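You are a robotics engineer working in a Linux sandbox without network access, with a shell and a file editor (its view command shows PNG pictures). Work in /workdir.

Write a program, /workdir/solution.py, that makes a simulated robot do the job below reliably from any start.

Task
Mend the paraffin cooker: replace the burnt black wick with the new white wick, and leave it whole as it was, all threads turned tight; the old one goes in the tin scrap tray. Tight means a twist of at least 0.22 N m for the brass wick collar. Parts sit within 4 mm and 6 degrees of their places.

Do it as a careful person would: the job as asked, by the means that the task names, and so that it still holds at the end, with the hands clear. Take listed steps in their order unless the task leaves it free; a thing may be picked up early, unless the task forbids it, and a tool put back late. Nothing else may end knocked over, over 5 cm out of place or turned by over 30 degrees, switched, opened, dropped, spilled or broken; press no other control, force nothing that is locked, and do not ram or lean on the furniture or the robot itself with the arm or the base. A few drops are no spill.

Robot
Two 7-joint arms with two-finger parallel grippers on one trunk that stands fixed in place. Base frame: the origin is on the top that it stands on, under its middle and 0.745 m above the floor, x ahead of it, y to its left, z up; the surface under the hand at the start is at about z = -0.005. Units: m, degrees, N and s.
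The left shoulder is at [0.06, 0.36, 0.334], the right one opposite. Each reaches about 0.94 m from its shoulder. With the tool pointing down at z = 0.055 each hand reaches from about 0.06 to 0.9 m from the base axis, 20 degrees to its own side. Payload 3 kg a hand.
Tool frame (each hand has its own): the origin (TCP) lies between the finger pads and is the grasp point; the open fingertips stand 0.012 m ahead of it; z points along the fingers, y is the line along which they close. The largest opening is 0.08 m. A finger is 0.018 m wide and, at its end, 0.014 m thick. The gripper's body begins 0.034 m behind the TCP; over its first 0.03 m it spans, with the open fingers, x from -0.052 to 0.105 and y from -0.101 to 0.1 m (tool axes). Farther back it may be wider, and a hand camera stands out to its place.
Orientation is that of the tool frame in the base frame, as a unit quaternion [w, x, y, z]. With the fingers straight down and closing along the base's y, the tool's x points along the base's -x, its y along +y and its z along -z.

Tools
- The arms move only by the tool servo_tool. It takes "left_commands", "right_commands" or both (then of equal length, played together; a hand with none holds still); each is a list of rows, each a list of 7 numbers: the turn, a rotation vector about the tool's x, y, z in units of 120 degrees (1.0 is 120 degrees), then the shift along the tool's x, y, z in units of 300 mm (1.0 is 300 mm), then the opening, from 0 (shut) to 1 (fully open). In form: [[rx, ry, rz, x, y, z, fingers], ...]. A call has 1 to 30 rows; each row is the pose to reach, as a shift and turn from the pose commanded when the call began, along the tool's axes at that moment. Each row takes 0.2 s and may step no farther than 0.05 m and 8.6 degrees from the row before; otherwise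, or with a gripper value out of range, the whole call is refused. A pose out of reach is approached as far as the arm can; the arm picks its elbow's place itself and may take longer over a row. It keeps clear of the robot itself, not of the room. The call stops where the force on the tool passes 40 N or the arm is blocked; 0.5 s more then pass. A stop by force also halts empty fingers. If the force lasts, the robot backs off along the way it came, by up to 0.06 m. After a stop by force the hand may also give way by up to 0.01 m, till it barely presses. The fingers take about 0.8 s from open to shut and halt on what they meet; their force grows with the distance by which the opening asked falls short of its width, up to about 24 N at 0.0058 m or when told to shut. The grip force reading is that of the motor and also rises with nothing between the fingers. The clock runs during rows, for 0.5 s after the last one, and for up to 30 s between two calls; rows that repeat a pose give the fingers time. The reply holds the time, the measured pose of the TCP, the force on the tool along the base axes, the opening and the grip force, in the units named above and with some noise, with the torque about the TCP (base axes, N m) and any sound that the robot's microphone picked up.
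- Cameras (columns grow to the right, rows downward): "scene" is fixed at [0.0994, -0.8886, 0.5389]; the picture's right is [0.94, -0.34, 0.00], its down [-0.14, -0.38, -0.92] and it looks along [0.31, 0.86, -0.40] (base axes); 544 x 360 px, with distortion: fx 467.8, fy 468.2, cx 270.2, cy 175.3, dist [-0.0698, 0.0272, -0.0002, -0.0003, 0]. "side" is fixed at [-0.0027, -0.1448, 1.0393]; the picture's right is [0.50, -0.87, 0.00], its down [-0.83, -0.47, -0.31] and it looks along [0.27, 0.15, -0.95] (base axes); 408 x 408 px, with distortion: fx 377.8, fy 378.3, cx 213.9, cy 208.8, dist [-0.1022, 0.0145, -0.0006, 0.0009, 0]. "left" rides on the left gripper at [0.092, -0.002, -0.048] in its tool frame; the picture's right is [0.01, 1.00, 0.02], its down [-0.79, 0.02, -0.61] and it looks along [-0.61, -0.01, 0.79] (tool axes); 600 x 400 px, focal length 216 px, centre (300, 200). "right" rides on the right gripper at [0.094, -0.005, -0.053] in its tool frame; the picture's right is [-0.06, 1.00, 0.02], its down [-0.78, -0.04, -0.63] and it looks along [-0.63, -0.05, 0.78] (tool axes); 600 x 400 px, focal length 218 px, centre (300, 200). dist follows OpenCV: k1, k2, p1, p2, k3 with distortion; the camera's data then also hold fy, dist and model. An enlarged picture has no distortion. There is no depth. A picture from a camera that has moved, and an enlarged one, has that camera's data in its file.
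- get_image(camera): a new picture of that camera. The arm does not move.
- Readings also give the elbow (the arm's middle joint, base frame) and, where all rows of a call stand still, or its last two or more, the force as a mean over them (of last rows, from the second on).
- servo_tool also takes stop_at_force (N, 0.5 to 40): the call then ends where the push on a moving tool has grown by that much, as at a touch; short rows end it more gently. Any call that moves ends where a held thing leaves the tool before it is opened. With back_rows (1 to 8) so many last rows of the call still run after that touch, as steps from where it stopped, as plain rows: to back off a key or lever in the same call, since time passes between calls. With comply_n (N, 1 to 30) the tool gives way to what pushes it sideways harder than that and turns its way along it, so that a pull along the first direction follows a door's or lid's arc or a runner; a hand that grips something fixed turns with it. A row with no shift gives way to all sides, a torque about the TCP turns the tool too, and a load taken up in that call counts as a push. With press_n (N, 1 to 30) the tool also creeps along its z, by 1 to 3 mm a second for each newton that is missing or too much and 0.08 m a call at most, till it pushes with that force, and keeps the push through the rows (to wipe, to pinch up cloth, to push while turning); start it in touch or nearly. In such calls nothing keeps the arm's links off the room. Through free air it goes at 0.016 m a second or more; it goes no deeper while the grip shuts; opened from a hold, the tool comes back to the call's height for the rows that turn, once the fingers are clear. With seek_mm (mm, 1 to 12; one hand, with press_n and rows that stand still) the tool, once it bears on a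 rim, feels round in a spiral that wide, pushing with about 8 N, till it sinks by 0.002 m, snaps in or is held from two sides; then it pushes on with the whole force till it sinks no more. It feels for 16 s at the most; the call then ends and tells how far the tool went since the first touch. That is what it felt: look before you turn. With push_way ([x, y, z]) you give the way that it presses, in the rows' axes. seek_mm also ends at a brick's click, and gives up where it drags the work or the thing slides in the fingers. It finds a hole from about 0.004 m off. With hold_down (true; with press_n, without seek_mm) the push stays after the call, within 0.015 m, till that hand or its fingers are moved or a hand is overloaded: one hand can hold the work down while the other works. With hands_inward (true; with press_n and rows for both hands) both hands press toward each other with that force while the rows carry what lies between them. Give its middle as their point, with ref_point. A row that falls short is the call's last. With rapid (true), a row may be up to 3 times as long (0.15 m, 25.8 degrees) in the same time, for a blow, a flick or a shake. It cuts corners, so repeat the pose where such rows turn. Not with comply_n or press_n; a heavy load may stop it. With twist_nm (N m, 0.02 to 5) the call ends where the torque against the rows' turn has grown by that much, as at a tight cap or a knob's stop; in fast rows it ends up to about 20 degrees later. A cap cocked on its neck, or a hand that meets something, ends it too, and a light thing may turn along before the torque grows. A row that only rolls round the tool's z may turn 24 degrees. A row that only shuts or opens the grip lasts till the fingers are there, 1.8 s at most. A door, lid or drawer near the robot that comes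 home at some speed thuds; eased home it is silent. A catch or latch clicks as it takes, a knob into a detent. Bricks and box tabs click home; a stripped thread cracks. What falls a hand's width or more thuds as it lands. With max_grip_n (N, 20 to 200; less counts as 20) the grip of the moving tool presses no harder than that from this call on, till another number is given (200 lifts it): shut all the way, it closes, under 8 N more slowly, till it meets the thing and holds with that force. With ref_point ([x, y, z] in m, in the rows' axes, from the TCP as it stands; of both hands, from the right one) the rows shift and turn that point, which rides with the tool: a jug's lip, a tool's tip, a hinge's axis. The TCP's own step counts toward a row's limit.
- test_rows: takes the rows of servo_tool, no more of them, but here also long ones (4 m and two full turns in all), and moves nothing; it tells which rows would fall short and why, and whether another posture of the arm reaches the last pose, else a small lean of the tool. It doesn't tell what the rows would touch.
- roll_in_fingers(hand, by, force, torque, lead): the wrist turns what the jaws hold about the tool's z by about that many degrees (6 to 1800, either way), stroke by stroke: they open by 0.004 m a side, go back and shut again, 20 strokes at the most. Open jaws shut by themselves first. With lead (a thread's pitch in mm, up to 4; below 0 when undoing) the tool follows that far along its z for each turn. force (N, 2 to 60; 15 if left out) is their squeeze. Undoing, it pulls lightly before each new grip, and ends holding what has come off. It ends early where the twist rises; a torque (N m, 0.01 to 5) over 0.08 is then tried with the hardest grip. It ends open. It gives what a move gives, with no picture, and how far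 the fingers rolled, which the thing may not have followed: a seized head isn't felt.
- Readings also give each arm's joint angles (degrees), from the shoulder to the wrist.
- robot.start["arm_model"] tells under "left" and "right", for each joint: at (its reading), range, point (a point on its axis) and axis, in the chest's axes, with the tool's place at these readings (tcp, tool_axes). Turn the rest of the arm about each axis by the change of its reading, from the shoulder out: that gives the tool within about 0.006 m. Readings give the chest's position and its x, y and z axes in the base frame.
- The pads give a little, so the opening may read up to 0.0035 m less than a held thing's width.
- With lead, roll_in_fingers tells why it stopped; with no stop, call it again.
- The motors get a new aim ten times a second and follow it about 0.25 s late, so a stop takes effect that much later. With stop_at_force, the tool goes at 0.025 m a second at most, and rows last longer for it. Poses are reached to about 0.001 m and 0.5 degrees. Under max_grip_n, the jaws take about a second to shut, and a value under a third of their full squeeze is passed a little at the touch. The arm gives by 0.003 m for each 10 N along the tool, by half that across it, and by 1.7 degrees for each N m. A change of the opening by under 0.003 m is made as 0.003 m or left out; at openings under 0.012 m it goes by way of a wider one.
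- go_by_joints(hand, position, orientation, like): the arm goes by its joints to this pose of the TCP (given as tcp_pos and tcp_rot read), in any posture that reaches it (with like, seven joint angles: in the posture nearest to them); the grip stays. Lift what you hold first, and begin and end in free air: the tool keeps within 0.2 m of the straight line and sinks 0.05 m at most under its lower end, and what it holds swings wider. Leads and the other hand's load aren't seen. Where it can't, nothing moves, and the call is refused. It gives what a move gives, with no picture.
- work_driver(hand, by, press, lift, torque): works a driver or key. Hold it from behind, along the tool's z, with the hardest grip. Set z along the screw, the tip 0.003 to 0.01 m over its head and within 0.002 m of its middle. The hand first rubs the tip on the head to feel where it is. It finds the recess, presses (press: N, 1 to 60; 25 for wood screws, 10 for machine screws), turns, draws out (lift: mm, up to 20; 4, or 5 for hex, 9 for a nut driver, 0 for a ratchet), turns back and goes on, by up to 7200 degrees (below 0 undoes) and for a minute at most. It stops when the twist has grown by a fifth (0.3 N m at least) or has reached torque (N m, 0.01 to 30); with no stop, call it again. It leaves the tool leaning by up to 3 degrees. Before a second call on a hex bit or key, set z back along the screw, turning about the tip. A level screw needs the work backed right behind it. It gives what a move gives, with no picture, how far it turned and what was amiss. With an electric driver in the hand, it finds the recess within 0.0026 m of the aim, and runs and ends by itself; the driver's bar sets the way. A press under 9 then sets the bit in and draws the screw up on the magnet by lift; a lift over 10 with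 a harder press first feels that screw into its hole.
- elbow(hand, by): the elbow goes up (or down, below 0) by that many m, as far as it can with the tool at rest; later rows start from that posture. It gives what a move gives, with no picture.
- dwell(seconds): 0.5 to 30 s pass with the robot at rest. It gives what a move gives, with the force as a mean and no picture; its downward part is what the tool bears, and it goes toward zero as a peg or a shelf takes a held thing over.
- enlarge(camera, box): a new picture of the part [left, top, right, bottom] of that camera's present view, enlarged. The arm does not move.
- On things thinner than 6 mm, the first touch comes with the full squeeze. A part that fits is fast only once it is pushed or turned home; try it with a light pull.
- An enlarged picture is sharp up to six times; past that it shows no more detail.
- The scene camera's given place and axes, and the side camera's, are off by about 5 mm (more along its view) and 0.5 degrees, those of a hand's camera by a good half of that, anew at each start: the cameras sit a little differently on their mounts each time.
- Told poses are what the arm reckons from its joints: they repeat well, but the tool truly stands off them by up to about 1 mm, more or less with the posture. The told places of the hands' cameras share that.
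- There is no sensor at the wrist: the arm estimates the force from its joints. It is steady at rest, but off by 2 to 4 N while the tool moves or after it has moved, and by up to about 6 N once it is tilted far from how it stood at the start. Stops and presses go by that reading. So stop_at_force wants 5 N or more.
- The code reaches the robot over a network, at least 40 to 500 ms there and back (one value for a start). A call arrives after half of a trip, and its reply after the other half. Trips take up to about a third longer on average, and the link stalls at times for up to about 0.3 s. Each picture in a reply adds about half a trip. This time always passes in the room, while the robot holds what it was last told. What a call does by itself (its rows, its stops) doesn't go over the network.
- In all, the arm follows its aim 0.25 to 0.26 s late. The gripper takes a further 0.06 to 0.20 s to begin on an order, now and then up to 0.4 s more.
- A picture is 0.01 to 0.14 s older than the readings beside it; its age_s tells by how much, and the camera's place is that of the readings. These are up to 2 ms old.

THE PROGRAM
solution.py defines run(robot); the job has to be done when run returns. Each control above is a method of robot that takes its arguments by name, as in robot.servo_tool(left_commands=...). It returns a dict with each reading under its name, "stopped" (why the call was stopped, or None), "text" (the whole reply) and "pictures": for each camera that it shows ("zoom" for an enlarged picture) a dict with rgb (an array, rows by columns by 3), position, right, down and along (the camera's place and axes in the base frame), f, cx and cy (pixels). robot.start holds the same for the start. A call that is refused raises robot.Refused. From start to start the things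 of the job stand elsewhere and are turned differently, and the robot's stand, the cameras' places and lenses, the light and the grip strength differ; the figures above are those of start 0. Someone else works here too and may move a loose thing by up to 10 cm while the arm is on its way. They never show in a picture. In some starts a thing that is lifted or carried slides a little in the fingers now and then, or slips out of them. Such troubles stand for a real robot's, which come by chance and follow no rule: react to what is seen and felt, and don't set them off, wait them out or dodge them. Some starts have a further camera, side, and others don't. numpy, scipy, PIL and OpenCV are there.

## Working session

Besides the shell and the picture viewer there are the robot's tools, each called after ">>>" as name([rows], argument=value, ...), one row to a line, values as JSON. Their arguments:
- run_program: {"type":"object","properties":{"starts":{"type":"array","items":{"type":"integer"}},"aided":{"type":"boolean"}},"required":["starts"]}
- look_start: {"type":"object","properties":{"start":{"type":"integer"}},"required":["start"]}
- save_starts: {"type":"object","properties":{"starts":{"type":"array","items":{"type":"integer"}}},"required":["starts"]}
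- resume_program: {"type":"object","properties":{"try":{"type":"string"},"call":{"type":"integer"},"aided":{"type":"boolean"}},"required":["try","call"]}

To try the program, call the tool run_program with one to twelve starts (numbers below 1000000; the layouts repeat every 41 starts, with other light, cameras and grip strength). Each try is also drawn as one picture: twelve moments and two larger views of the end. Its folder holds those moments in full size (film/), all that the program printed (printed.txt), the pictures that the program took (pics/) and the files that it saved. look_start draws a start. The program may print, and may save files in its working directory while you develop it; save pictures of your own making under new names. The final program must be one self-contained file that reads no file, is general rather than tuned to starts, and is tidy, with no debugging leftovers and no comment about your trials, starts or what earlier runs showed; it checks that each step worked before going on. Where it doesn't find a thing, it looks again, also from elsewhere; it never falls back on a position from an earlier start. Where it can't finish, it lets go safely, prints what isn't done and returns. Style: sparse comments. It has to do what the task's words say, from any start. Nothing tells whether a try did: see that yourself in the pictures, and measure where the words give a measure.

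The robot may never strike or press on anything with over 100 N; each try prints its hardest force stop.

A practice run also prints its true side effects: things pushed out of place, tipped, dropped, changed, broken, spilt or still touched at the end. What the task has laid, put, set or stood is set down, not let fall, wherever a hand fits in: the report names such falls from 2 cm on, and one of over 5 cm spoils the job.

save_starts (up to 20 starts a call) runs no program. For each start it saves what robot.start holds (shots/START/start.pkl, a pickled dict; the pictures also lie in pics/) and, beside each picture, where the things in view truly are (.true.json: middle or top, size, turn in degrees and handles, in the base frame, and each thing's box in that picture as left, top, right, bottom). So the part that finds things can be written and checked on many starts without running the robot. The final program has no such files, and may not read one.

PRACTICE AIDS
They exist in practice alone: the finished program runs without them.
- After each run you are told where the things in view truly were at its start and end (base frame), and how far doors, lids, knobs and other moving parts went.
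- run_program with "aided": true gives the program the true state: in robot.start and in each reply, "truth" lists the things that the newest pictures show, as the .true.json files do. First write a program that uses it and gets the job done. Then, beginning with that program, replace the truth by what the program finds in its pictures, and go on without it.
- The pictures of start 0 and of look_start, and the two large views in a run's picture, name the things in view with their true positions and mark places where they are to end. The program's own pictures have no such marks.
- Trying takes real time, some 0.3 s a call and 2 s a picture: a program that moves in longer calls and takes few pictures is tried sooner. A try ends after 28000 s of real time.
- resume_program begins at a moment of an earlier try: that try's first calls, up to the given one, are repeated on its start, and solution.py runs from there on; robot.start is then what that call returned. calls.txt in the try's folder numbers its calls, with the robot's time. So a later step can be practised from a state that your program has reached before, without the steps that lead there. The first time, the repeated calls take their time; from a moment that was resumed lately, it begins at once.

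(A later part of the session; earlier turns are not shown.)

```bash
cd /workdir && ls && wc -l src/*.py dev/*.py && cat mk.sh && cat src/a_geom.py src/b_models.py
```

```text
__pycache__
dev
mk.sh
mont.py
pics
runs
shots
solution.py
src
start0
top.py
tr.py
v
   140 src/a_geom.py
   299 src/b_models.py
   208 src/c_vision.py
   170 src/d_arm.py
   143 src/e_find.py
   182 src/f_plan.py
   389 src/g_job.py
    26 dev/dv.py
    26 dev/e1.py
    21 dev/e2.py
    53 dev/e3.py
     6 dev/e4.py
    45 dev/e5.py
    28 dev/e6.py
    27 dev/e7.py
    26 dev/e8.py
    26 dev/e9.py
     5 dev/ed.py
    10 dev/f1.py
    37 dev/f2.py
    29 dev/geo.py
    13 dev/h1.py
    25 dev/lay.py
    80 dev/lib0.py
    75 dev/log.py
    43 dev/m1.py
    39 dev/m2.py
    44 dev/m3.py
    13 dev/m4.py
    33 dev/p1.py
    20 dev/p2.py
    25 dev/p3.py
    89 dev/plan1.py
    19 dev/s1.py
    29 dev/st.py
  2443 total
#!/bin/bash
cd /workdir
if [ "$1" = final ]; then cat src/*.py | grep -v '#dev' > solution.py; else cat src/*.py dev/log.py "$@" > solution.py; fi
python3 -m py_compile solution.py && wc -l solution.py; python3 -m pyflakes solution.py 2>/dev/null | head
"""Mend the paraffin cooker: take it apart, swap the wick and build it up again.

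Things are found by fitting solid models to the edges in the hand cameras' pictures.
Poses are 4x4 matrices in the base frame; models are in mm at scale 1.
"""
import copy
import functools
import itertools

import cv2
import numpy as np
from scipy import ndimage
from scipy.spatial.transform import Rotation

UP = np.array([0.0, 0.0, 1.0])
WIDE = 0.08
TOP = -0.005
LEAD = 0.00175
OVERHANG = (0.2, 0.0, 0.1)  # how far an arm may pass the table's right, far and left edges


class Trouble(Exception):
    """A step can't be done."""


    """A step went otherwise than planned; the argument, if any, is a thing to look for."""


class Lost(Again):
    """The part isn't in the fingers."""


# ---------------------------------------------------------------- geometry

def rot(axis, degrees):
    c, s = np.cos(np.radians(degrees)), np.sin(np.radians(degrees))
    i, j = {"x": (1, 2), "y": (2, 0), "z": (0, 1)}[axis]
    T = np.eye(4)
    T[i, i], T[i, j], T[j, i], T[j, j] = c, -s, s, c
    return T


def shift(x=0.0, y=0.0, z=0.0):
    T = np.eye(4)
    T[:3, 3] = x, y, z
    return T


def turn(vector):
    T = np.eye(4)
    T[:3, :3] = cv2.Rodrigues(np.radians(np.asarray(vector, float)))[0]
    return T


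def turn_of(T):
    return Rotation.from_matrix(T[..., :3, :3]).as_rotvec(degrees=True)


def about(point, T):
    return shift(*point) @ T @ shift(*-np.asarray(point))


def inv(T):
    return np.linalg.inv(T)


def apply(T, points):
    return np.asarray(points, float) @ T[:3, :3].T + T[:3, 3]


def norm(v):
    return np.linalg.norm(v, axis=-1)


def dot(a, b):
    return (a * b).sum(-1)


def apart(A, B):
    """How far two poses differ, a degree counting as a millimetre."""
    return norm((A - B)[:3, 3]) + norm(turn_of(inv(A) @ B)) / 1000


def unit(v):
    return v / np.maximum(norm(v), 1e-12)[..., None]


def wrap(angle, period=360.0):
    return (angle + period / 2) % period - period / 2


def bearing(v):
    return float(np.degrees(np.arctan2(v[1], v[0])))


def way(degrees):
    a = np.radians(degrees)
    return np.stack([np.cos(a), np.sin(a), 0 * a], -1)


def tilt(T):
    return float(np.degrees(np.arccos(np.clip(T[2, 2], -1, 1))))


def levelled(T):
    """The same pose with its z axis swung upright about its origin."""
    axis = np.cross(T[:3, 2], UP)
    axis = unit(axis) if norm(axis) > 1e-6 else T[:3, 0]
    return about(T[:3, 3], turn(axis * tilt(T))) @ T


def raised(T, height):
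    return shift(z=max(height - T[2, 3], 0)) @ T


def grid(*axes):
    return np.stack(np.meshgrid(*axes, indexing="ij"), -1).reshape(-1, len(axes))


def span(reach, step):
    n = int(np.ceil(reach / step - 1e-9))
    return np.arange(-n, n + 1) * step


def shifts(offsets):
    moves = np.tile(np.eye(4), (len(offsets), 1, 1))
    moves[:, :offsets.shape[1], 3] = offsets
    return moves


def place(poses, points):
    """The points at each of many poses."""
    return points @ np.swapaxes(poses[..., :3, :3], -1, -2) + poses[..., None, :3, 3]


def thinned(points, pace):
    return points[np.unique(np.round(points / pace), axis=0, return_index=True)[1]]


# ---------------------------------------------------------------- models

class Shape:
    """Upright rings (r_in, r_out, z0, z1[, x, y]), boxes (pose, half sizes) and rods (a, b, r).

    marks (r, z) add or take away circular edges; lines (a, b), if given, are the only edges.
    """

    def __init__(self, rings=(), boxes=(), rods=(), marks=(), lines=(), pace=2.5):
        self.rings = [tuple(r) + (0.0, 0.0)[:6 - len(r)] for r in rings]
        self.boxes = [(T, inv(T), np.array(half, float)) for T, half in boxes]
        self.rods = [(np.array(a, float), np.array(b, float), r) for a, b, r in rods]
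        self.pace = pace
        edges, circles = [np.zeros((0, 6))], {(r, z, 0.0, 0.0) for r, z in marks}
        for r_in, r_out, z0, z1, x, y in self.rings:
            circles ^= {(r, z, x, y) for r in (r_in, r_out) if r for z in (z0, z1)}
        for r, z, x, y in sorted(circles):
            a = np.linspace(0, 360, int(np.clip(6.3 * r / pace, 16, 110)), endpoint=False)
            edges.append(np.hstack([r * way(a) + [x, y, z], way(a + 90)]))
        if not lines:
            lines = [apply(T, pair) for T, _, half in self.boxes
                     for pair in itertools.combinations(grid(*[(-h, h) for h in half]), 2)
                     if np.count_nonzero(pair[0] - pair[1]) == 1]
        self.edges = np.vstack(edges + [self.line(*np.array(pair, float)) for pair in lines])

    def line(self, a, b):
        n = int(norm(b - a) / self.pace) - 1
        t = (np.arange(n)[:, None] + 1) / max(n + 1, 1)
        return np.hstack([a + t * (b - a), np.tile(unit(b - a), (len(t), 1))])

    def outline(self, eye):
        """Points and tangents of the edges and silhouettes, as seen from eye."""
        found = [self.edges]
        for _, r, z0, z1, x, y in self.rings:
            to_eye = eye[:2] - [x, y]
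            if norm(to_eye) > 1.3 * r:
                for side in (-1, 1):
                    p = r * way(bearing(to_eye) + side * np.degrees(np.arccos(r / norm(to_eye))))
                    found.append(self.line(p + [x, y, z0], p + [x, y, z1]))
        for a, b, r in self.rods:
            line, aside = self.line(a, b), np.r_[r * unit(np.cross(b - a, eye - a)), 0, 0, 0]
            found += [line + aside, line - aside]
        return np.vstack(found)

    def hides(self, points, eye, skin=0.3):
        """Which of the lines from points to eye run through the shape."""
        d = eye - points
        d = np.where(np.abs(d) < 1e-9, 1e-9, d)
        hit = np.zeros(len(points), bool)
        flat = dot(d[:, :2], d[:, :2])
        for r_in, r_out, z0, z1, x, y in self.rings:
            q = points[:, :2] - [x, y]
            middle = -dot(q, d[:, :2]) / flat
            miss = dot(q, q) - middle ** 2 * flat
            outer = np.sqrt(np.maximum((r_out - skin) ** 2 - miss, 0) / flat)
            inner = np.sqrt(np.maximum((r_in + skin) ** 2 - miss, 0) / flat) * (r_in > 0)
            ta, tb = (z0 + skin - points[:, 2]) / d[:, 2], (z1 - skin - points[:, 2]) / d[:, 2]
            lo = np.maximum(np.maximum(np.minimum(ta, tb), middle - outer), 0)
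            hi = np.minimum(np.minimum(np.maximum(ta, tb), middle + outer), 1)
            hit |= (lo < hi) & ((lo < middle - inner) | (hi > middle + inner))
        for _, back, half in self.boxes:
            q, e = apply(back, points), d @ back[:3, :3].T
            e = np.where(np.abs(e) < 1e-9, 1e-9, e)
            ta, tb = (skin - half - q) / e, (half - skin - q) / e
            hit |= np.maximum(np.minimum(ta, tb).max(1), 0) < np.minimum(np.maximum(ta, tb).min(1), 1)
        for a, b, r in self.rods:
            e, w = b - a, a - points
            de, dd, we, wd = d @ e, dot(d, d), w @ e, dot(w, d)
            det = np.maximum(dd * (e @ e) - de ** 2, 1e-9)
            t, s = (wd * (e @ e) - we * de) / det, (wd * de - we * dd) / det
            miss = norm(w + s[:, None] * e - t[:, None] * d)
            hit |= (miss < r - skin) & (t > 0) & (t < 1) & (abs(s - 0.5) < 0.53)
        return hit

    def gap(self, points):
        """The distance of points from the shape, below zero inside."""
        def outside(*over):
            return np.sqrt(sum(np.maximum(v, 0) ** 2 for v in over)) + np.minimum(np.max(over, 0), 0)

        gaps = []
        for r_in, r_out, z0, z1, x, y in self.rings:
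            r, z = np.hypot(points[:, 0] - x, points[:, 1] - y), points[:, 2]
            gaps.append(outside(np.maximum(r - r_out, (r_in or -r_out) - r), np.maximum(z - z1, z0 - z)))
        for _, back, half in self.boxes:
            gaps.append(outside(*(abs(apply(back, points)) - half).T))
        for a, b, r in self.rods:
            t = np.clip((points - a) @ (b - a) / dot(b - a, b - a), 0, 1)
            gaps.append(norm(points - a - t[:, None] * (b - a)) - r)
        return np.min(gaps, 0)

    def surface(self, pace):
        """Points spread over the outside."""
        def steps(a, b):
            return np.linspace(a, b, int(np.ceil(np.linalg.norm(b - a) / pace)) + 1)

        found = []
        for _, r, z0, z1, x, y in self.rings:
            found += [r * way(np.arange(0, 360, 15 if r > 30 else 30)) + [x, y, z] for z in steps(z0, z1)]
        for T, _, half in self.boxes:
            points = grid(*[steps(-h, h) for h in half])
            found.append(apply(T, points[np.any(abs(points) == half, 1)]))
        for a, b, r in self.rods:
            found += [steps(a, b) + r * side for side in (-UP, unit((a + b) * [1, 1, 0]))]
        return np.vstack(found)

    def skin(self):
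        return self.surface(6 * self.pace)


class Group:
    """Shapes fixed to each other; members are (shape, pose in mm)."""

    def __init__(self, members):
        self.members = [(shape, T, inv(T)) for shape, T in members]
        self.skin = np.vstack([apply(T, shape.skin) for shape, T in members])

    def outline(self, eye):
        found = [(shape.outline(apply(back, eye)), T) for shape, T, back in self.members]
        return np.vstack([np.hstack([apply(T, e[:, :3]), e[:, 3:] @ T[:3, :3].T]) for e, T in found])

    def hides(self, points, eye):
        return np.any([shape.hides(apply(back, points), apply(back, eye)) for shape, _, back in self.members], 0)


class Body:
    """A shape in the room. It looks the same in so many folds of a turn; 0 is round."""

    def __init__(self, shape, pose=np.eye(4), scale=1.0, folds=1):
        self.shape, self.pose, self.scale, self.folds = shape, pose, scale, folds

    def at(self, pose):
        moved = copy.copy(self)
        moved.pose = pose
        return moved

    def world(self, points):
        return apply(self.pose, np.asarray(points) * self.scale / 1000)

    def local(self, points):
        return apply(inv(self.pose), points) * 1000 / self.scale

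    def hides(self, points, eye):
        return self.shape.hides(self.local(points), self.local(eye))

    @property
    def skin(self):
        return self.world(self.shape.skin)

    @property
    def middle(self):
        return self.world(UP * self.shape.skin[:, 2].max() / 2)

    def gap(self, points, most=0.1):
        """Distances of points from the body, cut off at most."""
        q, k = self.local(points), self.scale / 1000
        slack = most / k + max([r for _, _, r in self.shape.rods], default=0)
        near = np.all((q > self.shape.skin.min(0) - slack) & (q < self.shape.skin.max(0) + slack), -1)
        gaps = np.full(near.shape, most)
        gaps[near] = np.minimum(self.shape.gap(q[near]) * k, most)
        return gaps


def joined(first, *rest):
    """Bodies of one scale as a single body with the first one's pose."""
    members = [(body.shape, inv(first.pose) @ body.pose) for body in (first, *rest)]
    for _, T in members:
        T[:3, 3] *= 1000 / first.scale
    return Body(Group(members), first.pose, first.scale)


def block(x0, x1, y0, y1, z0, z1, frame=np.eye(4)):
    return (frame @ shift((x0 + x1) / 2, (y0 + y1) / 2, (z0 + z1) / 2),
            (abs(x1 - x0) / 2, abs(y1 - y0) / 2, abs(z1 - z0) / 2))


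def fins(count, r0, r1, thick, z0, z1):
    return [block(r0, r1, -thick / 2, thick / 2, z0, z1, rot("z", 360 * k / count)) for k in range(count)]


def hoop(r, z, wire):
    return [(r * way(a) + z * UP, r * way(a + 22.5) + z * UP, wire) for a in np.arange(0, 360, 22.5)]


def fingers(width, e=0.0):
    w = width * 500
    finger = [block(-9 - e, 9 + e, w - e / 3, w + 14 + e, -7, 12 + e),
              block(-10.5 - e, 10.5 + e, -3.5 - e, 3 + e, -26, 2, shift(0, w + 12, -5) @ rot("x", 35)),
              block(-11 - e, 11 + e, w + 15 - e, w + 28 + e, -40, -21 + e)]
    return [(rot("z", a) @ T, half) for T, half in finger for a in (0, 180)]


def hand_shape(width):
    """What of the hand its own camera sees."""
    return Shape(boxes=[block(-52, 31, -101, 101, -100, -35), *fingers(width, 1)], pace=50)


@functools.lru_cache(maxsize=None)
def hand_points(width):
    return np.vstack([thinned(HAND.skin, 9), thinned(Shape(boxes=fingers(width), pace=50).surface(14), 4)]) / 1000


HAND = Shape(boxes=[block(-33, 33, -103, 103, -110, -34), block(-52, -33, -25, 25, -90, -36),
                    block(33, 75, -8, 8, -100, -58), block(75, 113, -16, 16, -80, -37),
                    block(-36, 36, -92, -54, -152, -115)], pace=3.2)
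PADS = Shape(boxes=fingers(WIDE), pace=1, lines=[np.array(line) * [1, s, 1] for s in (-1, 1) for line in (
    [(9, 49.15, -5.7), (9, 49.15, 9.5)], [(9, 54.2, -5.7), (9, 54.2, 9.5)], [(9, 40, 9.5), (9, 54.2, 9.5)],
    [(9, 40, -5.7), (9, 49.15, -5.7)], [(-9, 40, -5.15), (-9, 49.15, -5.15)])])
COOKER = Shape([(0, 99.4, 0, 48.2), (92, 99.4, 48.2, 57.1), (33.7, 37.8, 74.8, 141.4), (0, 27.8, 74.8, 147.5),
                (78, 83, 164, 168.5)], marks=[(99.4, 0)])
FACE = rot("x", 60)
LEAFLET = Shape(
    boxes=[block(-210, 210, 0, 305, -4, 0, FACE), block(-210, 210, 100, 195, 0, 160)],
    lines=[apply(FACE, [(-210, y, 0), (210, y, 0)]) for y in (0, 96, 186, 274, 305)]
    + [apply(FACE, [(x, y, 0), (x, 274, 0)]) for x, y in ((-210, 0), (-101, 96), (0, 0), (101, 96), (210, 0))],
    pace=9)
TRAY = Shape(
    boxes=[block(-58, 58, -48, 48, 0, 3), block(-58, -55, -48, 48, 0, 24), block(55, 58, -48, 48, 0, 24),
           block(-58, 58, -48, -45, 0, 24), block(-58, 58, 45, 48, 0, 24)],
    lines=[line for s in (-1, 1) for line in (
        [(-48, 47 * s, 24), (48, 47 * s, 24)], [(57 * s, -38, 24), (57 * s, 38, 24)],
        [(-48, 48 * s, 4), (48, 48 * s, 4)], [(58 * s, -38, 4), (58 * s, 38, 4)])])
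TANK = Shape([(0, 99.4, 0, 48.2), (92, 99.4, 48.2, 57.1), (0, 23.6, 48.2, 57.1), (12.2, 15.4, 57.1, 89.5)],
             marks=[(99.4, 0)])
CAP = (45.5, -45.5, 60.2)
FITTINGS = Shape([(0, 12.2, 48.2, CAP[2], *CAP[:2])], rods=[((79, -79, 34), (85.5, -85.5, 34), 13)])
STAND = Shape(boxes=fins(4, 17.5, 93.4, 3.4, 120.3, 134.7), pace=4,
              rods=hoop(81.4, 118.1, 2.4) + hoop(89, 3.6, 2.7)
              + [(89 * way(a) + 3.6 * UP, 80.7 * way(a) + 118.1 * UP, 2.4) for a in range(0, 360, 90)])
STAND_HULL = Shape([(0, 93, 0, 134.7)])
SPREADER = Shape([(0, 13.5, 0, 7.6), (0, 27.8, 7.6, 10.4), (0, 7.5, 10.4, 23.8)], pace=1.8)
CASING = Shape([(33.7, 37.8, 0, 66.6)], fins(2, 37.6, 63.5, 6, 44, 63.4))
OUTER = Shape([(22.6, 40.8, 0, 3), (22.6, 33.1, 3, 9.6), (22.6, 26.3, 9.6, 70.4)],
              marks=[(26.3, 13), (26.3, 66.5)])
INNER = Shape([(0, 11.3, 0, 9), (14.5, 18.4, 9, 64.2)], marks=[(18.4, 14.5), (18.4, 60.4)], pace=2)
COLLAR = Shape([(24.3, 27.6, 0, 9), (22.1, 27.6, 9, 19.9)])
WICK = Shape([(16, 23.4, 0, 2.4), (16, 20.7, 2.4, 19.7), (16.2, 21, 19.7, 30.2)], marks=[(20.7, 19.7), (16.2, 19.7)],
             pace=2)
MOUNTS = Shape(
    [(0, 53, -20, 70)] + [(0, r, -20, z, 60, y) for y in (-360, 360) for r, z in ((76, 70), (62, 270))],
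    [block(-110, 54, -28, 28, 70, 108)] + [block(-110, x, y - 97, y + 97, -20, z)
                                           for y in (-360, 360) for x, z in ((157, 2), (70, 60))],
    [((-15, 0, 110), (-150, 0, 800), 22)], pace=20)


class Part(Body):
    """A part of the cooker. In mm: its foot's height when seated, the lift that frees it, how much
    of that is a snug fit, how low the fingertips go, the width gripped and how far out from its axis."""

    def __init__(self, name, shape, seat, lift, snug, tips, thick, out=0.0, folds=0):
        super().__init__(shape, shift(z=-1), folds=folds)
        self.name, self.seat, self.lift, self.snug = name, seat, lift, snug
        self.tips, self.thick, self.out = tips, thick, out
        self.seated, self.yaw = True, 0.0

    def metres(self, mm):
        return mm * self.scale / 1000

    @property
    def radius(self):
        return self.metres(norm(self.shape.skin[:, :2]).max())

    @property
    def opening(self):
        return round(self.metres(self.thick) + (0.011 if self.shape in (COLLAR, WICK) else 0.016), 3)

    def rise(self, from_seat=False):
        """The lift that takes the open fingers clear of it, and it clear of its seat."""
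        return self.metres(max(self.shape.skin[:, 2].max() - self.tips, self.lift * from_seat)) + 0.022

    @property
    def solid(self):
        return Body(STAND_HULL, self.pose, self.scale) if self.shape is STAND else self

    def grips(self):
        """Tool poses in the part's axes, and what speaks against each."""
        skin, found = self.metres(self.shape.skin), []
        pitches = [0] if self.shape is COLLAR else np.arange(-14, 50, 7)
        for yaw, pitch, out in itertools.product(range(0, 360, 360 // (self.folds or 24)), pitches,
                                                 {self.out, -self.out}):
            height = self.metres(self.tips) + way(pitch) @ [0.012, 0.009, 0]
            grip = rot("z", yaw) @ shift(-self.metres(out), 0, height) @ facing(0, pitch)
            if Body(HAND, grip).gap(skin).min() > 0.003:
                found.append((grip, (pitch / 75) ** 2 + max(-pitch, 0) / 25 + 0.4 * (out < 0)))
        return [np.array(column) for column in zip(*found)]


def cooker_parts():
    """From the top down, and then the new wick."""
    return [Part("pot stand", STAND, 48.2, 113, 9, 117, 3.4, out=30, folds=4),
            Part("flame spreader", SPREADER, 137.1, 8, 8, 12, 15),
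            Part("casing", CASING, 74.8, 70, 7, 43, 6, out=53, folds=2),
            Part("outer sleeve", OUTER, 71.9, 73, 16, 44, 52.6),
            Part("inner sleeve", INNER, 80.6, 9, 9, 36, 36.8),
            Part("collar", COLLAR, 51.8, 38, 36, 2.5, 55.2),
            Part("burnt wick", WICK, 57.1, 33, 33, 12, 41.4),
            Part("new wick", WICK, 57.1, 33, 33, 10, 41.4)]
```

```bash
cd /workdir && cat src/c_vision.py src/d_arm.py
```

```text
# ---------------------------------------------------------------- vision

def sample(image, uv):
    """Bilinear values at picture points of any shape; zero outside."""
    flat = np.clip(uv.reshape(-1, 2) - 0.5, -9, 9999).astype(np.float32)
    n = len(flat)
    flat = np.pad(flat, ((0, -n % 1024 + 1024 * (n == 0)), (0, 0))).reshape(-1, 1024, 2)
    values = cv2.remap(image, flat, None, cv2.INTER_LINEAR)
    return values.reshape(-1, *image.shape[2:])[:n].reshape(uv.shape[:-1] + image.shape[2:])


class View:
    """A hand camera's picture. fix, shared with the arm, shifts and turns the camera about the TCP."""

    def __init__(self, picture, hand, fix):
        self.rgb = picture["rgb"]
        self.f, self.centre = picture["f"], np.array([picture["cx"], picture["cy"]])
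        told = np.eye(4)
        told[:3] = np.stack([picture[k] for k in ("right", "down", "along", "position")], 1)
        self.hand, self.fix, self.mount = hand, fix, inv(hand.pose) @ told
        self.tone = np.log(cv2.GaussianBlur(self.rgb.astype(np.float32), (0, 0), 1.0) + 25)
        self.grain = float(np.median(norm(np.gradient(self.tone, axis=1)))) + 0.001
        self.fields = {}

    @property
    def pose(self):
        return self.hand.pose @ shift(*self.fix[:3]) @ turn(self.fix[3:]) @ self.mount

    @property
    def eye(self):
        return self.pose[:3, 3]

    def project(self, points):
        q = apply(inv(self.pose), points)
        return self.centre + self.f * q[..., :2] / np.maximum(q[..., 2:], 1e-3)

    def rays(self, uv):
        q = (uv - self.centre) / self.f
        return unit(np.concatenate([q, np.ones_like(q[..., :1])], -1) @ self.pose[:3, :3].T)

    def pixels(self, length, point):
        return self.f * length / max(apply(inv(self.pose), point)[2], 0.03)

    def shows(self, points, others=()):
        uv = self.project(points)
        seen = np.all((uv > 3) & (uv < np.array(self.rgb.shape[1::-1]) - 3), -1)
        for body in others:
            seen[seen] = ~body.hides(points[seen], self.eye)
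        return seen

    def uncovered(self, others=(), level=0.0):
        """At a quarter of the picture's size: 1 where the table's plane would show."""
        rows, columns = self.rgb.shape[:2]
        rays = self.rays(grid(np.arange(2, rows, 4), np.arange(2, columns, 4))[:, ::-1])
        points = self.eye + rays * (level - self.eye[2]) / np.minimum(rays[:, 2:], -0.1)
        mask = self.shows(points, (self.hand, *others)).reshape(len(range(2, rows, 4)), -1)
        return ndimage.binary_erosion(mask).astype(np.float32)

    def open(self):
        return self.uncovered()

    def outline(self, body, others=(), framed=True):
        """The body's visible edge points (its own axes) and their normals in the picture."""
        edges = body.shape.outline(body.local(self.eye))
        points = body.world(edges[:, :3])
        covers = () if body.shape is PADS else (body, self.hand, *others)
        edges = edges[self.shows(points, covers) if framed else ~body.hides(points, self.eye)]
        return edges, self.normals(body.world(edges[:, :3]), body.world(edges[:, :3] + edges[:, 3:]))[1]

    def normals(self, points, onward):
        uv = self.project(points)
        along = unit(self.project(onward) - uv)
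        return uv, along[..., ::-1] * [-1, 1]

    def field(self, blur):
        """Edge direction as a doubled angle, of length near 1 on a clear edge."""
        level = int(np.clip(np.round(2 * np.log2(max(blur, 0.7))), -1, 8))
        if level not in self.fields:
            sigma = 2 ** (level / 2)
            gy, gx = np.gradient(self.tone, axis=(0, 1))
            xx, yy, xy = (gx * gx).sum(2), (gy * gy).sum(2), (gx * gy).sum(2)
            field = np.dstack([xx - yy, 2 * xy]) / (xx + yy + (4 * self.grain) ** 2)[..., None]
            field = cv2.GaussianBlur(field, (0, 0), sigma) * np.hypot(1, sigma / 1.6)
            self.fields[level] = (field / np.maximum(norm(field), 1)[..., None]).astype(np.float32)
        return self.fields[level]

    def agreement(self, uv, normals, blur):
        field = sample(self.field(blur), uv)
        nx, ny = normals[..., 0], normals[..., 1]
        return field[..., 0] * (nx * nx - ny * ny) + field[..., 1] * 2 * nx * ny

    def edges_near(self, uv, normals, reach):
        """The likeliest edge along each normal, and how far to trust it."""
        steps = np.arange(-np.ceil(2 * reach) - 2, np.ceil(2 * reach) + 3)
        line = uv[:, None] + steps[:, None] * normals[:, None]
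        along = normals[:, None, ::-1] * [-1, 1]
        profile = sum(sample(self.tone, line + k * along) for k in (-2, 0, 2)) / 3
        slope = norm(profile[:, 2:] - profile[:, :-2]) / 2
        slope[np.any(profile[..., 0] < 3, 1)] = 0
        a, b, c = slope[:, :-2], slope[:, 1:-1], slope[:, 2:]
        clear = b ** 2 / (b ** 2 + (3 * self.grain) ** 2)
        worth = (b > a) * (b >= c) * clear * np.sqrt(b) * np.exp(-0.5 * (steps[2:-2] / reach) ** 2)
        i, k = np.arange(len(uv)), worth.argmax(1)
        a, b, c = a[i, k], b[i, k], c[i, k]
        offset = steps[2:-2][k] + np.clip(0.5 * (c - a) / np.maximum(2 * b - a - c, 1e-6), -0.5, 0.5)
        return uv + offset[:, None] * normals, clear[i, k] * (worth[i, k] > 0)


def pair_edges(view, bodies, others, reach):
    """Per body: model points, normals, the picture's edge points and their weights."""
    pairs = []
    for body in bodies:
        edges, normals = view.outline(body, [b for b in (*bodies, *others) if b is not body])
        points = body.world(edges[:, :3])
        width = max(view.pixels(reach, points.mean(0)), 1.2) if len(points) else 1.2
        pairs.append((edges[:, :3], normals, *view.edges_near(view.project(points), normals, width), width))
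    return pairs


def solve(views, build, x, spread, pairs, rounds=3):
    """Robust least squares on paired edges; spread is the prior width of each parameter about 0."""
    def misses(x):
        bodies = build(x)
        return np.concatenate([((view.project(body.world(p[0])) - p[2]) * p[1]).sum(1)
                               for view, row in zip(views, pairs) for body, p in zip(bodies, row)])

    trust = np.concatenate([p[3] for row in pairs for p in row])
    width = np.concatenate([np.full(len(p[3]), p[4] / 2) for row in pairs for p in row])
    for _ in range(rounds):
        r = misses(x)
        J = np.stack([(misses(x + d * 1e-3) - r) * 1e3 for d in np.diag(spread)], 1)
        w = trust / (1 + (r / width) ** 2) / (4 * width) ** 2
        x = x - spread * np.linalg.solve(J.T @ (w[:, None] * J) + np.eye(len(x)), J.T @ (w * r) + x / spread)
    build(x)
    return x


def refine(views, build, spread, others=(), reaches=(0.0015, 0.001, 0.0006, 0.0005), x=None):
    """Adjust the parameters of build(x), a list of bodies, till their edges lie on the pictures'."""
    spread = np.array(spread, float)
    x = np.zeros(len(spread)) if x is None else x
    for reach in reaches:
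        bodies = build(x)
        x = solve(views, build, x, spread, [pair_edges(v, bodies, others, reach) for v in views])
    return x


def match(views, body, others=(), tolerance=0.0004):
    """The share of the body's visible outline that the pictures bear out."""
    values = []
    for view in views:
        edges, normals = view.outline(body, others)
        points = body.world(edges[:, :3])
        if len(points):
            values.append(view.agreement(view.project(points), normals, view.pixels(tolerance, points.mean(0))))
    return float(np.concatenate(values).sum() / (sum(map(len, values)) + 5)) if values else 0.0


def match_moves(views, body, moves, tolerance, others=(), most=160):
    """match() for many small rigid moves of the body at once."""
    total, count = np.zeros(len(moves)), 5
    for view in views:
        edges, _ = view.outline(body, others)
        if not len(edges):
            continue
        edges = edges[np.linspace(0, len(edges) - 1, min(most, len(edges))).astype(int)]
        ends = np.stack([body.world(edges[:, :3]), body.world(edges[:, :3] + edges[:, 3:])])
        blur = view.pixels(tolerance, ends[0].mean(0))
        for i in range(0, len(moves), 2000):
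            moved = place(moves[i:i + 2000], ends[:, None])
            total[i:i + 2000] += view.agreement(*view.normals(*moved), blur).sum(1)
        count += len(edges)
    return total / count


def best_move(views, body, moves, tolerance, others=()):
    return body.at(moves[match_moves(views, body, moves, tolerance, others).argmax()] @ body.pose)


def slide(views, body, reaches, others=(), axes=np.eye(3), finest=0.0012):
    """The body shifted along the axes, within reaches, to where it matches best."""
    reaches = np.array(reaches, float)
    while reaches.max() > finest:
        step = np.clip(reaches.max() / 8, 0.0007, 0.005)
        body = best_move(views, body, shifts(grid(*[span(r, step) for r in reaches]) @ axes), 0.6 * step, others)
        reaches = np.minimum(reaches, 1.5 * step)
    return body


def swivel(views, body, reach, others=(), step=1.5):
    """The body turned about its own axis to where it matches best."""
    sectors = span(max(reach - 15, 0), 30)
    turns = np.array([body.pose @ rot("z", a) @ inv(body.pose) for a in span(min(reach, 15), step)])
    tries = [best_move(views, body.at(body.pose @ rot("z", a)), turns, 0.001, others) for a in sectors]
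    return max(tries, key=lambda b: match(views, b, others, 0.001))


def fit(views, body, spread, others=(), frame=None, **options):
    """The body with its pose refined; spread bounds the shifts and turns along the frame's axes."""
    frame = shift(*body.middle) if frame is None else frame

    def build(x):
        return [body.at(frame @ shift(*x[:3]) @ turn(x[3:]) @ inv(frame) @ body.pose)]

    return build(refine(views, build, np.maximum(spread, 1e-7), others, **options))[0]


# ---------------------------------------------------------------- arms

def facing(yaw, pitch=0.0):
    """Fingers down with the camera looking toward yaw; pitch raises the camera's side."""
    return rot("z", yaw) @ rot("y", 180 + pitch)


def eased(length):
    """Shares of a way of so many full-speed rows, starting and ending gently."""
    for n in itertools.count(1):
        speeds = np.minimum(np.minimum(np.arange(n), np.arange(n)[::-1]) * 0.4 + 0.2, 1)
        if speeds.sum() >= length:
            return np.cumsum(speeds) / speeds.sum()


class Arm:
    UPPER, FORE, CROOK, WRIST, HAND = 0.3266, 0.3928, 0.2116, 0.088, 0.207
    GIVE = 0.0003  # metres a newton, along the tool

    def __init__(self, robot, side, readings):
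        self.robot, self.side, self.readings = robot, side, readings
        model = readings["arm_model"][side]
        self.shoulder = np.add(readings["chest position"], model["point"][0])
        self.mid_roll = np.mean(model["range"][6]) * np.sign(np.dot(model["axis"][6], model["tool_axes"][2]))
        self.aim, self.opening, self.fix = self.pose, WIDE, np.zeros(6)
        self.lens = self.call("get_image", camera=side)["pictures"][side]
        self.mount = self.view(self.lens).mount

    def call(self, name, **arguments):
        reply = getattr(self.robot, name)(**arguments)
        self.readings.update(reply)
        return reply

    def reading(self, name):
        return np.array(self.readings[f"{self.side}_{name}"], float)

    @property
    def pose(self):
        T = shift(*self.reading("tcp_pos"))
        T[:3, :3] = Rotation.from_quat(np.roll(self.reading("tcp_rot"), -1)).as_matrix()
        return T

    @property
    def width(self):
        return float(self.reading("width"))

    @property
    def yaw(self):
        return self.polar(self.pose)[3]

    def posture(self, T):
        """Elbow, wrist, the last joint's roll and the slack in reach (m) at tool poses T."""
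        z = T[..., :3, 2]
        flange = T[..., :3, 3] - self.HAND * z - self.shoulder
        hinge = unit(np.cross(UP, flange))
        for _ in range(5):
            out = unit(np.cross(z, hinge))
            wrist = flange - self.WRIST * out
            far, level = norm(wrist), unit(wrist * [1, 1, 0])
            fold = np.clip((self.UPPER ** 2 + far ** 2 - self.FORE ** 2) / (2 * self.UPPER * far), -1, 1)
            rise = (np.arcsin(wrist[..., 2] / far) + np.arccos(fold))[..., None]
            elbow = self.UPPER * (level * np.cos(rise) + UP * np.sin(rise))
            side, line = np.cross(UP, level), unit(wrist - elbow)
            fore = line * np.cos(self.CROOK) + np.cross(side, line) * np.sin(self.CROOK)
            hinge = unit(np.cross(fore, z) + 1e-6 * side)
            hinge *= np.sign(dot(hinge, side))[..., None]
        bend = np.degrees(np.arctan2(dot(np.cross(fore, z), side), dot(fore, z)))
        roll = wrap(np.degrees(np.arctan2(dot(T[..., :3, 1], out), -dot(T[..., :3, 0], out))) - self.mid_roll)
        slack = np.min([far - 0.225, 0.7 - far, (bend - 4) / 400, (150 - bend) / 400,
                        (152 - abs(roll)) / 1000, level[..., 0] + 0.5], 0)
        return elbow + self.shoulder, wrist + self.shoulder, roll, slack

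    def polar(self, T):
        """Radius and bearing from the shoulder, height, unwound yaw and the tool's lean."""
        p = T[:3, 3] - self.shoulder
        upright = T @ rot("y", 180)
        yaw = bearing([upright[0, 0] + upright[1, 1], upright[1, 0] - upright[0, 1]])
        near = bearing(p) - self.posture(T)[2] - self.mid_roll
        return np.array([norm(p[:2]), bearing(p), p[2], near + wrap(yaw - near),
                         *turn_of(inv(facing(yaw)) @ T)[:2]])

    def between(self, a, b, shares, bulge=0.0):
        """Poses on the way from a to b, swinging round the shoulder."""
        qa, qb, poses = self.polar(a), self.polar(b), []
        for t in shares:
            r, angle, z, yaw, *lean = qa + t * (qb - qa)
            place = self.shoulder + (r + bulge * np.sin(np.pi * t)) * way(angle) + z * UP
            poses.append(shift(*place) @ facing(yaw) @ turn([*lean, 0]))
        return np.array(poses)

    def bodies(self, T):
        joints = 1000 * np.array([self.shoulder, *self.posture(T)[:2], *apply(T, np.outer([-0.22, -0.12], UP))])
        x, y, z = joints[0]
        links = Shape([(0, 135, z - 75, z + 70, x, y)], rods=list(zip(joints, joints[1:], (100, 90, 70, 55))), pace=9)
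        return [Body(links), Body(HAND, T), Body(PADS, T)]

    def send(self, steps, **options):
        """Play rows of turns (degrees) and shifts (m). Returns why it stopped, if it did."""
        rows = [[*map(float, np.r_[s[:3] / 120, s[3:] / 0.3]), float(self.opening / WIDE)] for s in steps]
        stopped = self.call("servo_tool", **{f"{self.side}_commands": rows}, **options)["stopped"]
        miss = inv(self.pose) @ self.aim @ shift(*steps[-1][3:]) @ turn(steps[-1][:3])
        share = 0 if stopped or apart(miss, np.eye(4)) > 0.003 else 0.6
        self.aim = self.pose @ shift(*share * miss[:3, 3]) @ turn(share * turn_of(miss))
        if self.opening == 0 and (self.width < 0.001 or "left the tool" in (stopped or "")):
            raise Lost
        return stopped

    def play(self, poses, **options):
        steps = inv(self.aim) @ poses
        stopped = self.send(np.hstack([turn_of(steps), steps[:, :3, 3]]), **options)
        return stopped or ("out of reach" if apart(self.pose, poses[-1]) > 0.008 else None)

    def move(self, goal, pace=0.036, bulge=0.0, **options):
        """Go to goal at pace metres a row. Returns why it stopped, if it did."""
        start = self.aim
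        if apart(self.pose, goal) < 0.001:
            return None
        probe = self.between(start, goal, np.linspace(0, 1, 13), bulge)
        steps = inv(probe[:-1]) @ probe[1:]
        length = 12 * max(norm(steps[:, :3, 3]).max() / pace, norm(turn_of(steps)).max() / 7.8)
        legs = int(length // 27) + 1
        for leg in range(legs):
            stopped = self.play(self.between(start, goal, (leg + eased(length / legs)) / legs, bulge), **options)
            if stopped:
                return stopped

    def raise_elbow(self):
        if self.posture(self.pose)[0][2] - self.reading("elbow")[2] > 0.008:
            self.call("elbow", hand=self.side, by=0.3)

    def roll(self, degrees, pace, rise=0.0, push=0.0, **options):
        """Turn clockwise about the fingers' axis at pace degrees a row, bearing down with push newtons."""
        shares = np.linspace(0, 1, int(abs(degrees) / pace) + 2)[1:]
        steps = np.outer(np.r_[0, 0, shares, 1, 1] if push else shares, [0, 0, degrees, 0, 0, -rise])
        steps[:-1, 5] += push * self.GIVE
        stopped = self.send(steps, **options)
        if stopped and push:
            self.ease()
        return stopped

    def ease(self):
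        """Stop bearing down."""
        self.play(shift(z=max(self.reading("ft_force")[2], 0) * self.GIVE) @ self.aim[None])

    def feel_way_in(self):
        self.send(np.zeros((4, 6)), press_n=7, seek_mm=3, push_way=(-self.aim[2, :3]).tolist())
        self.ease()

    def jaws(self, opening):
        self.opening = min(opening, WIDE)
        self.send(np.zeros((1, 6)))

    def view(self, picture):
        return View(picture, Body(hand_shape(self.width), self.pose), self.fix)

    def look(self, points=None):
        """A picture, enlarged to frame the points."""
        if points is not None:
            size = np.array(self.lens["rgb"].shape[1::-1])
            q = apply(inv(self.pose @ self.mount), points)
            uv = [self.lens["cx"], self.lens["cy"]] + self.lens["f"] * q[:, :2] / np.maximum(q[:, 2:], 0.01)
            lo, hi = np.clip(uv.min(0) - 12, 0, size), np.clip(uv.max(0) + 12, 0, size)
            extent = size * max(((hi - lo) / size).max(), 0.2)
            if extent[0] < 0.95 * size[0]:
                lo = np.clip((lo + hi - extent) / 2, 0, size - extent)
                box = [int(v) for v in (*lo, *(lo + extent))]
                return self.view(self.call("enlarge", camera=self.side, box=box)["pictures"]["zoom"])
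        return self.view(self.call("get_image", camera=self.side)["pictures"][self.side])
```

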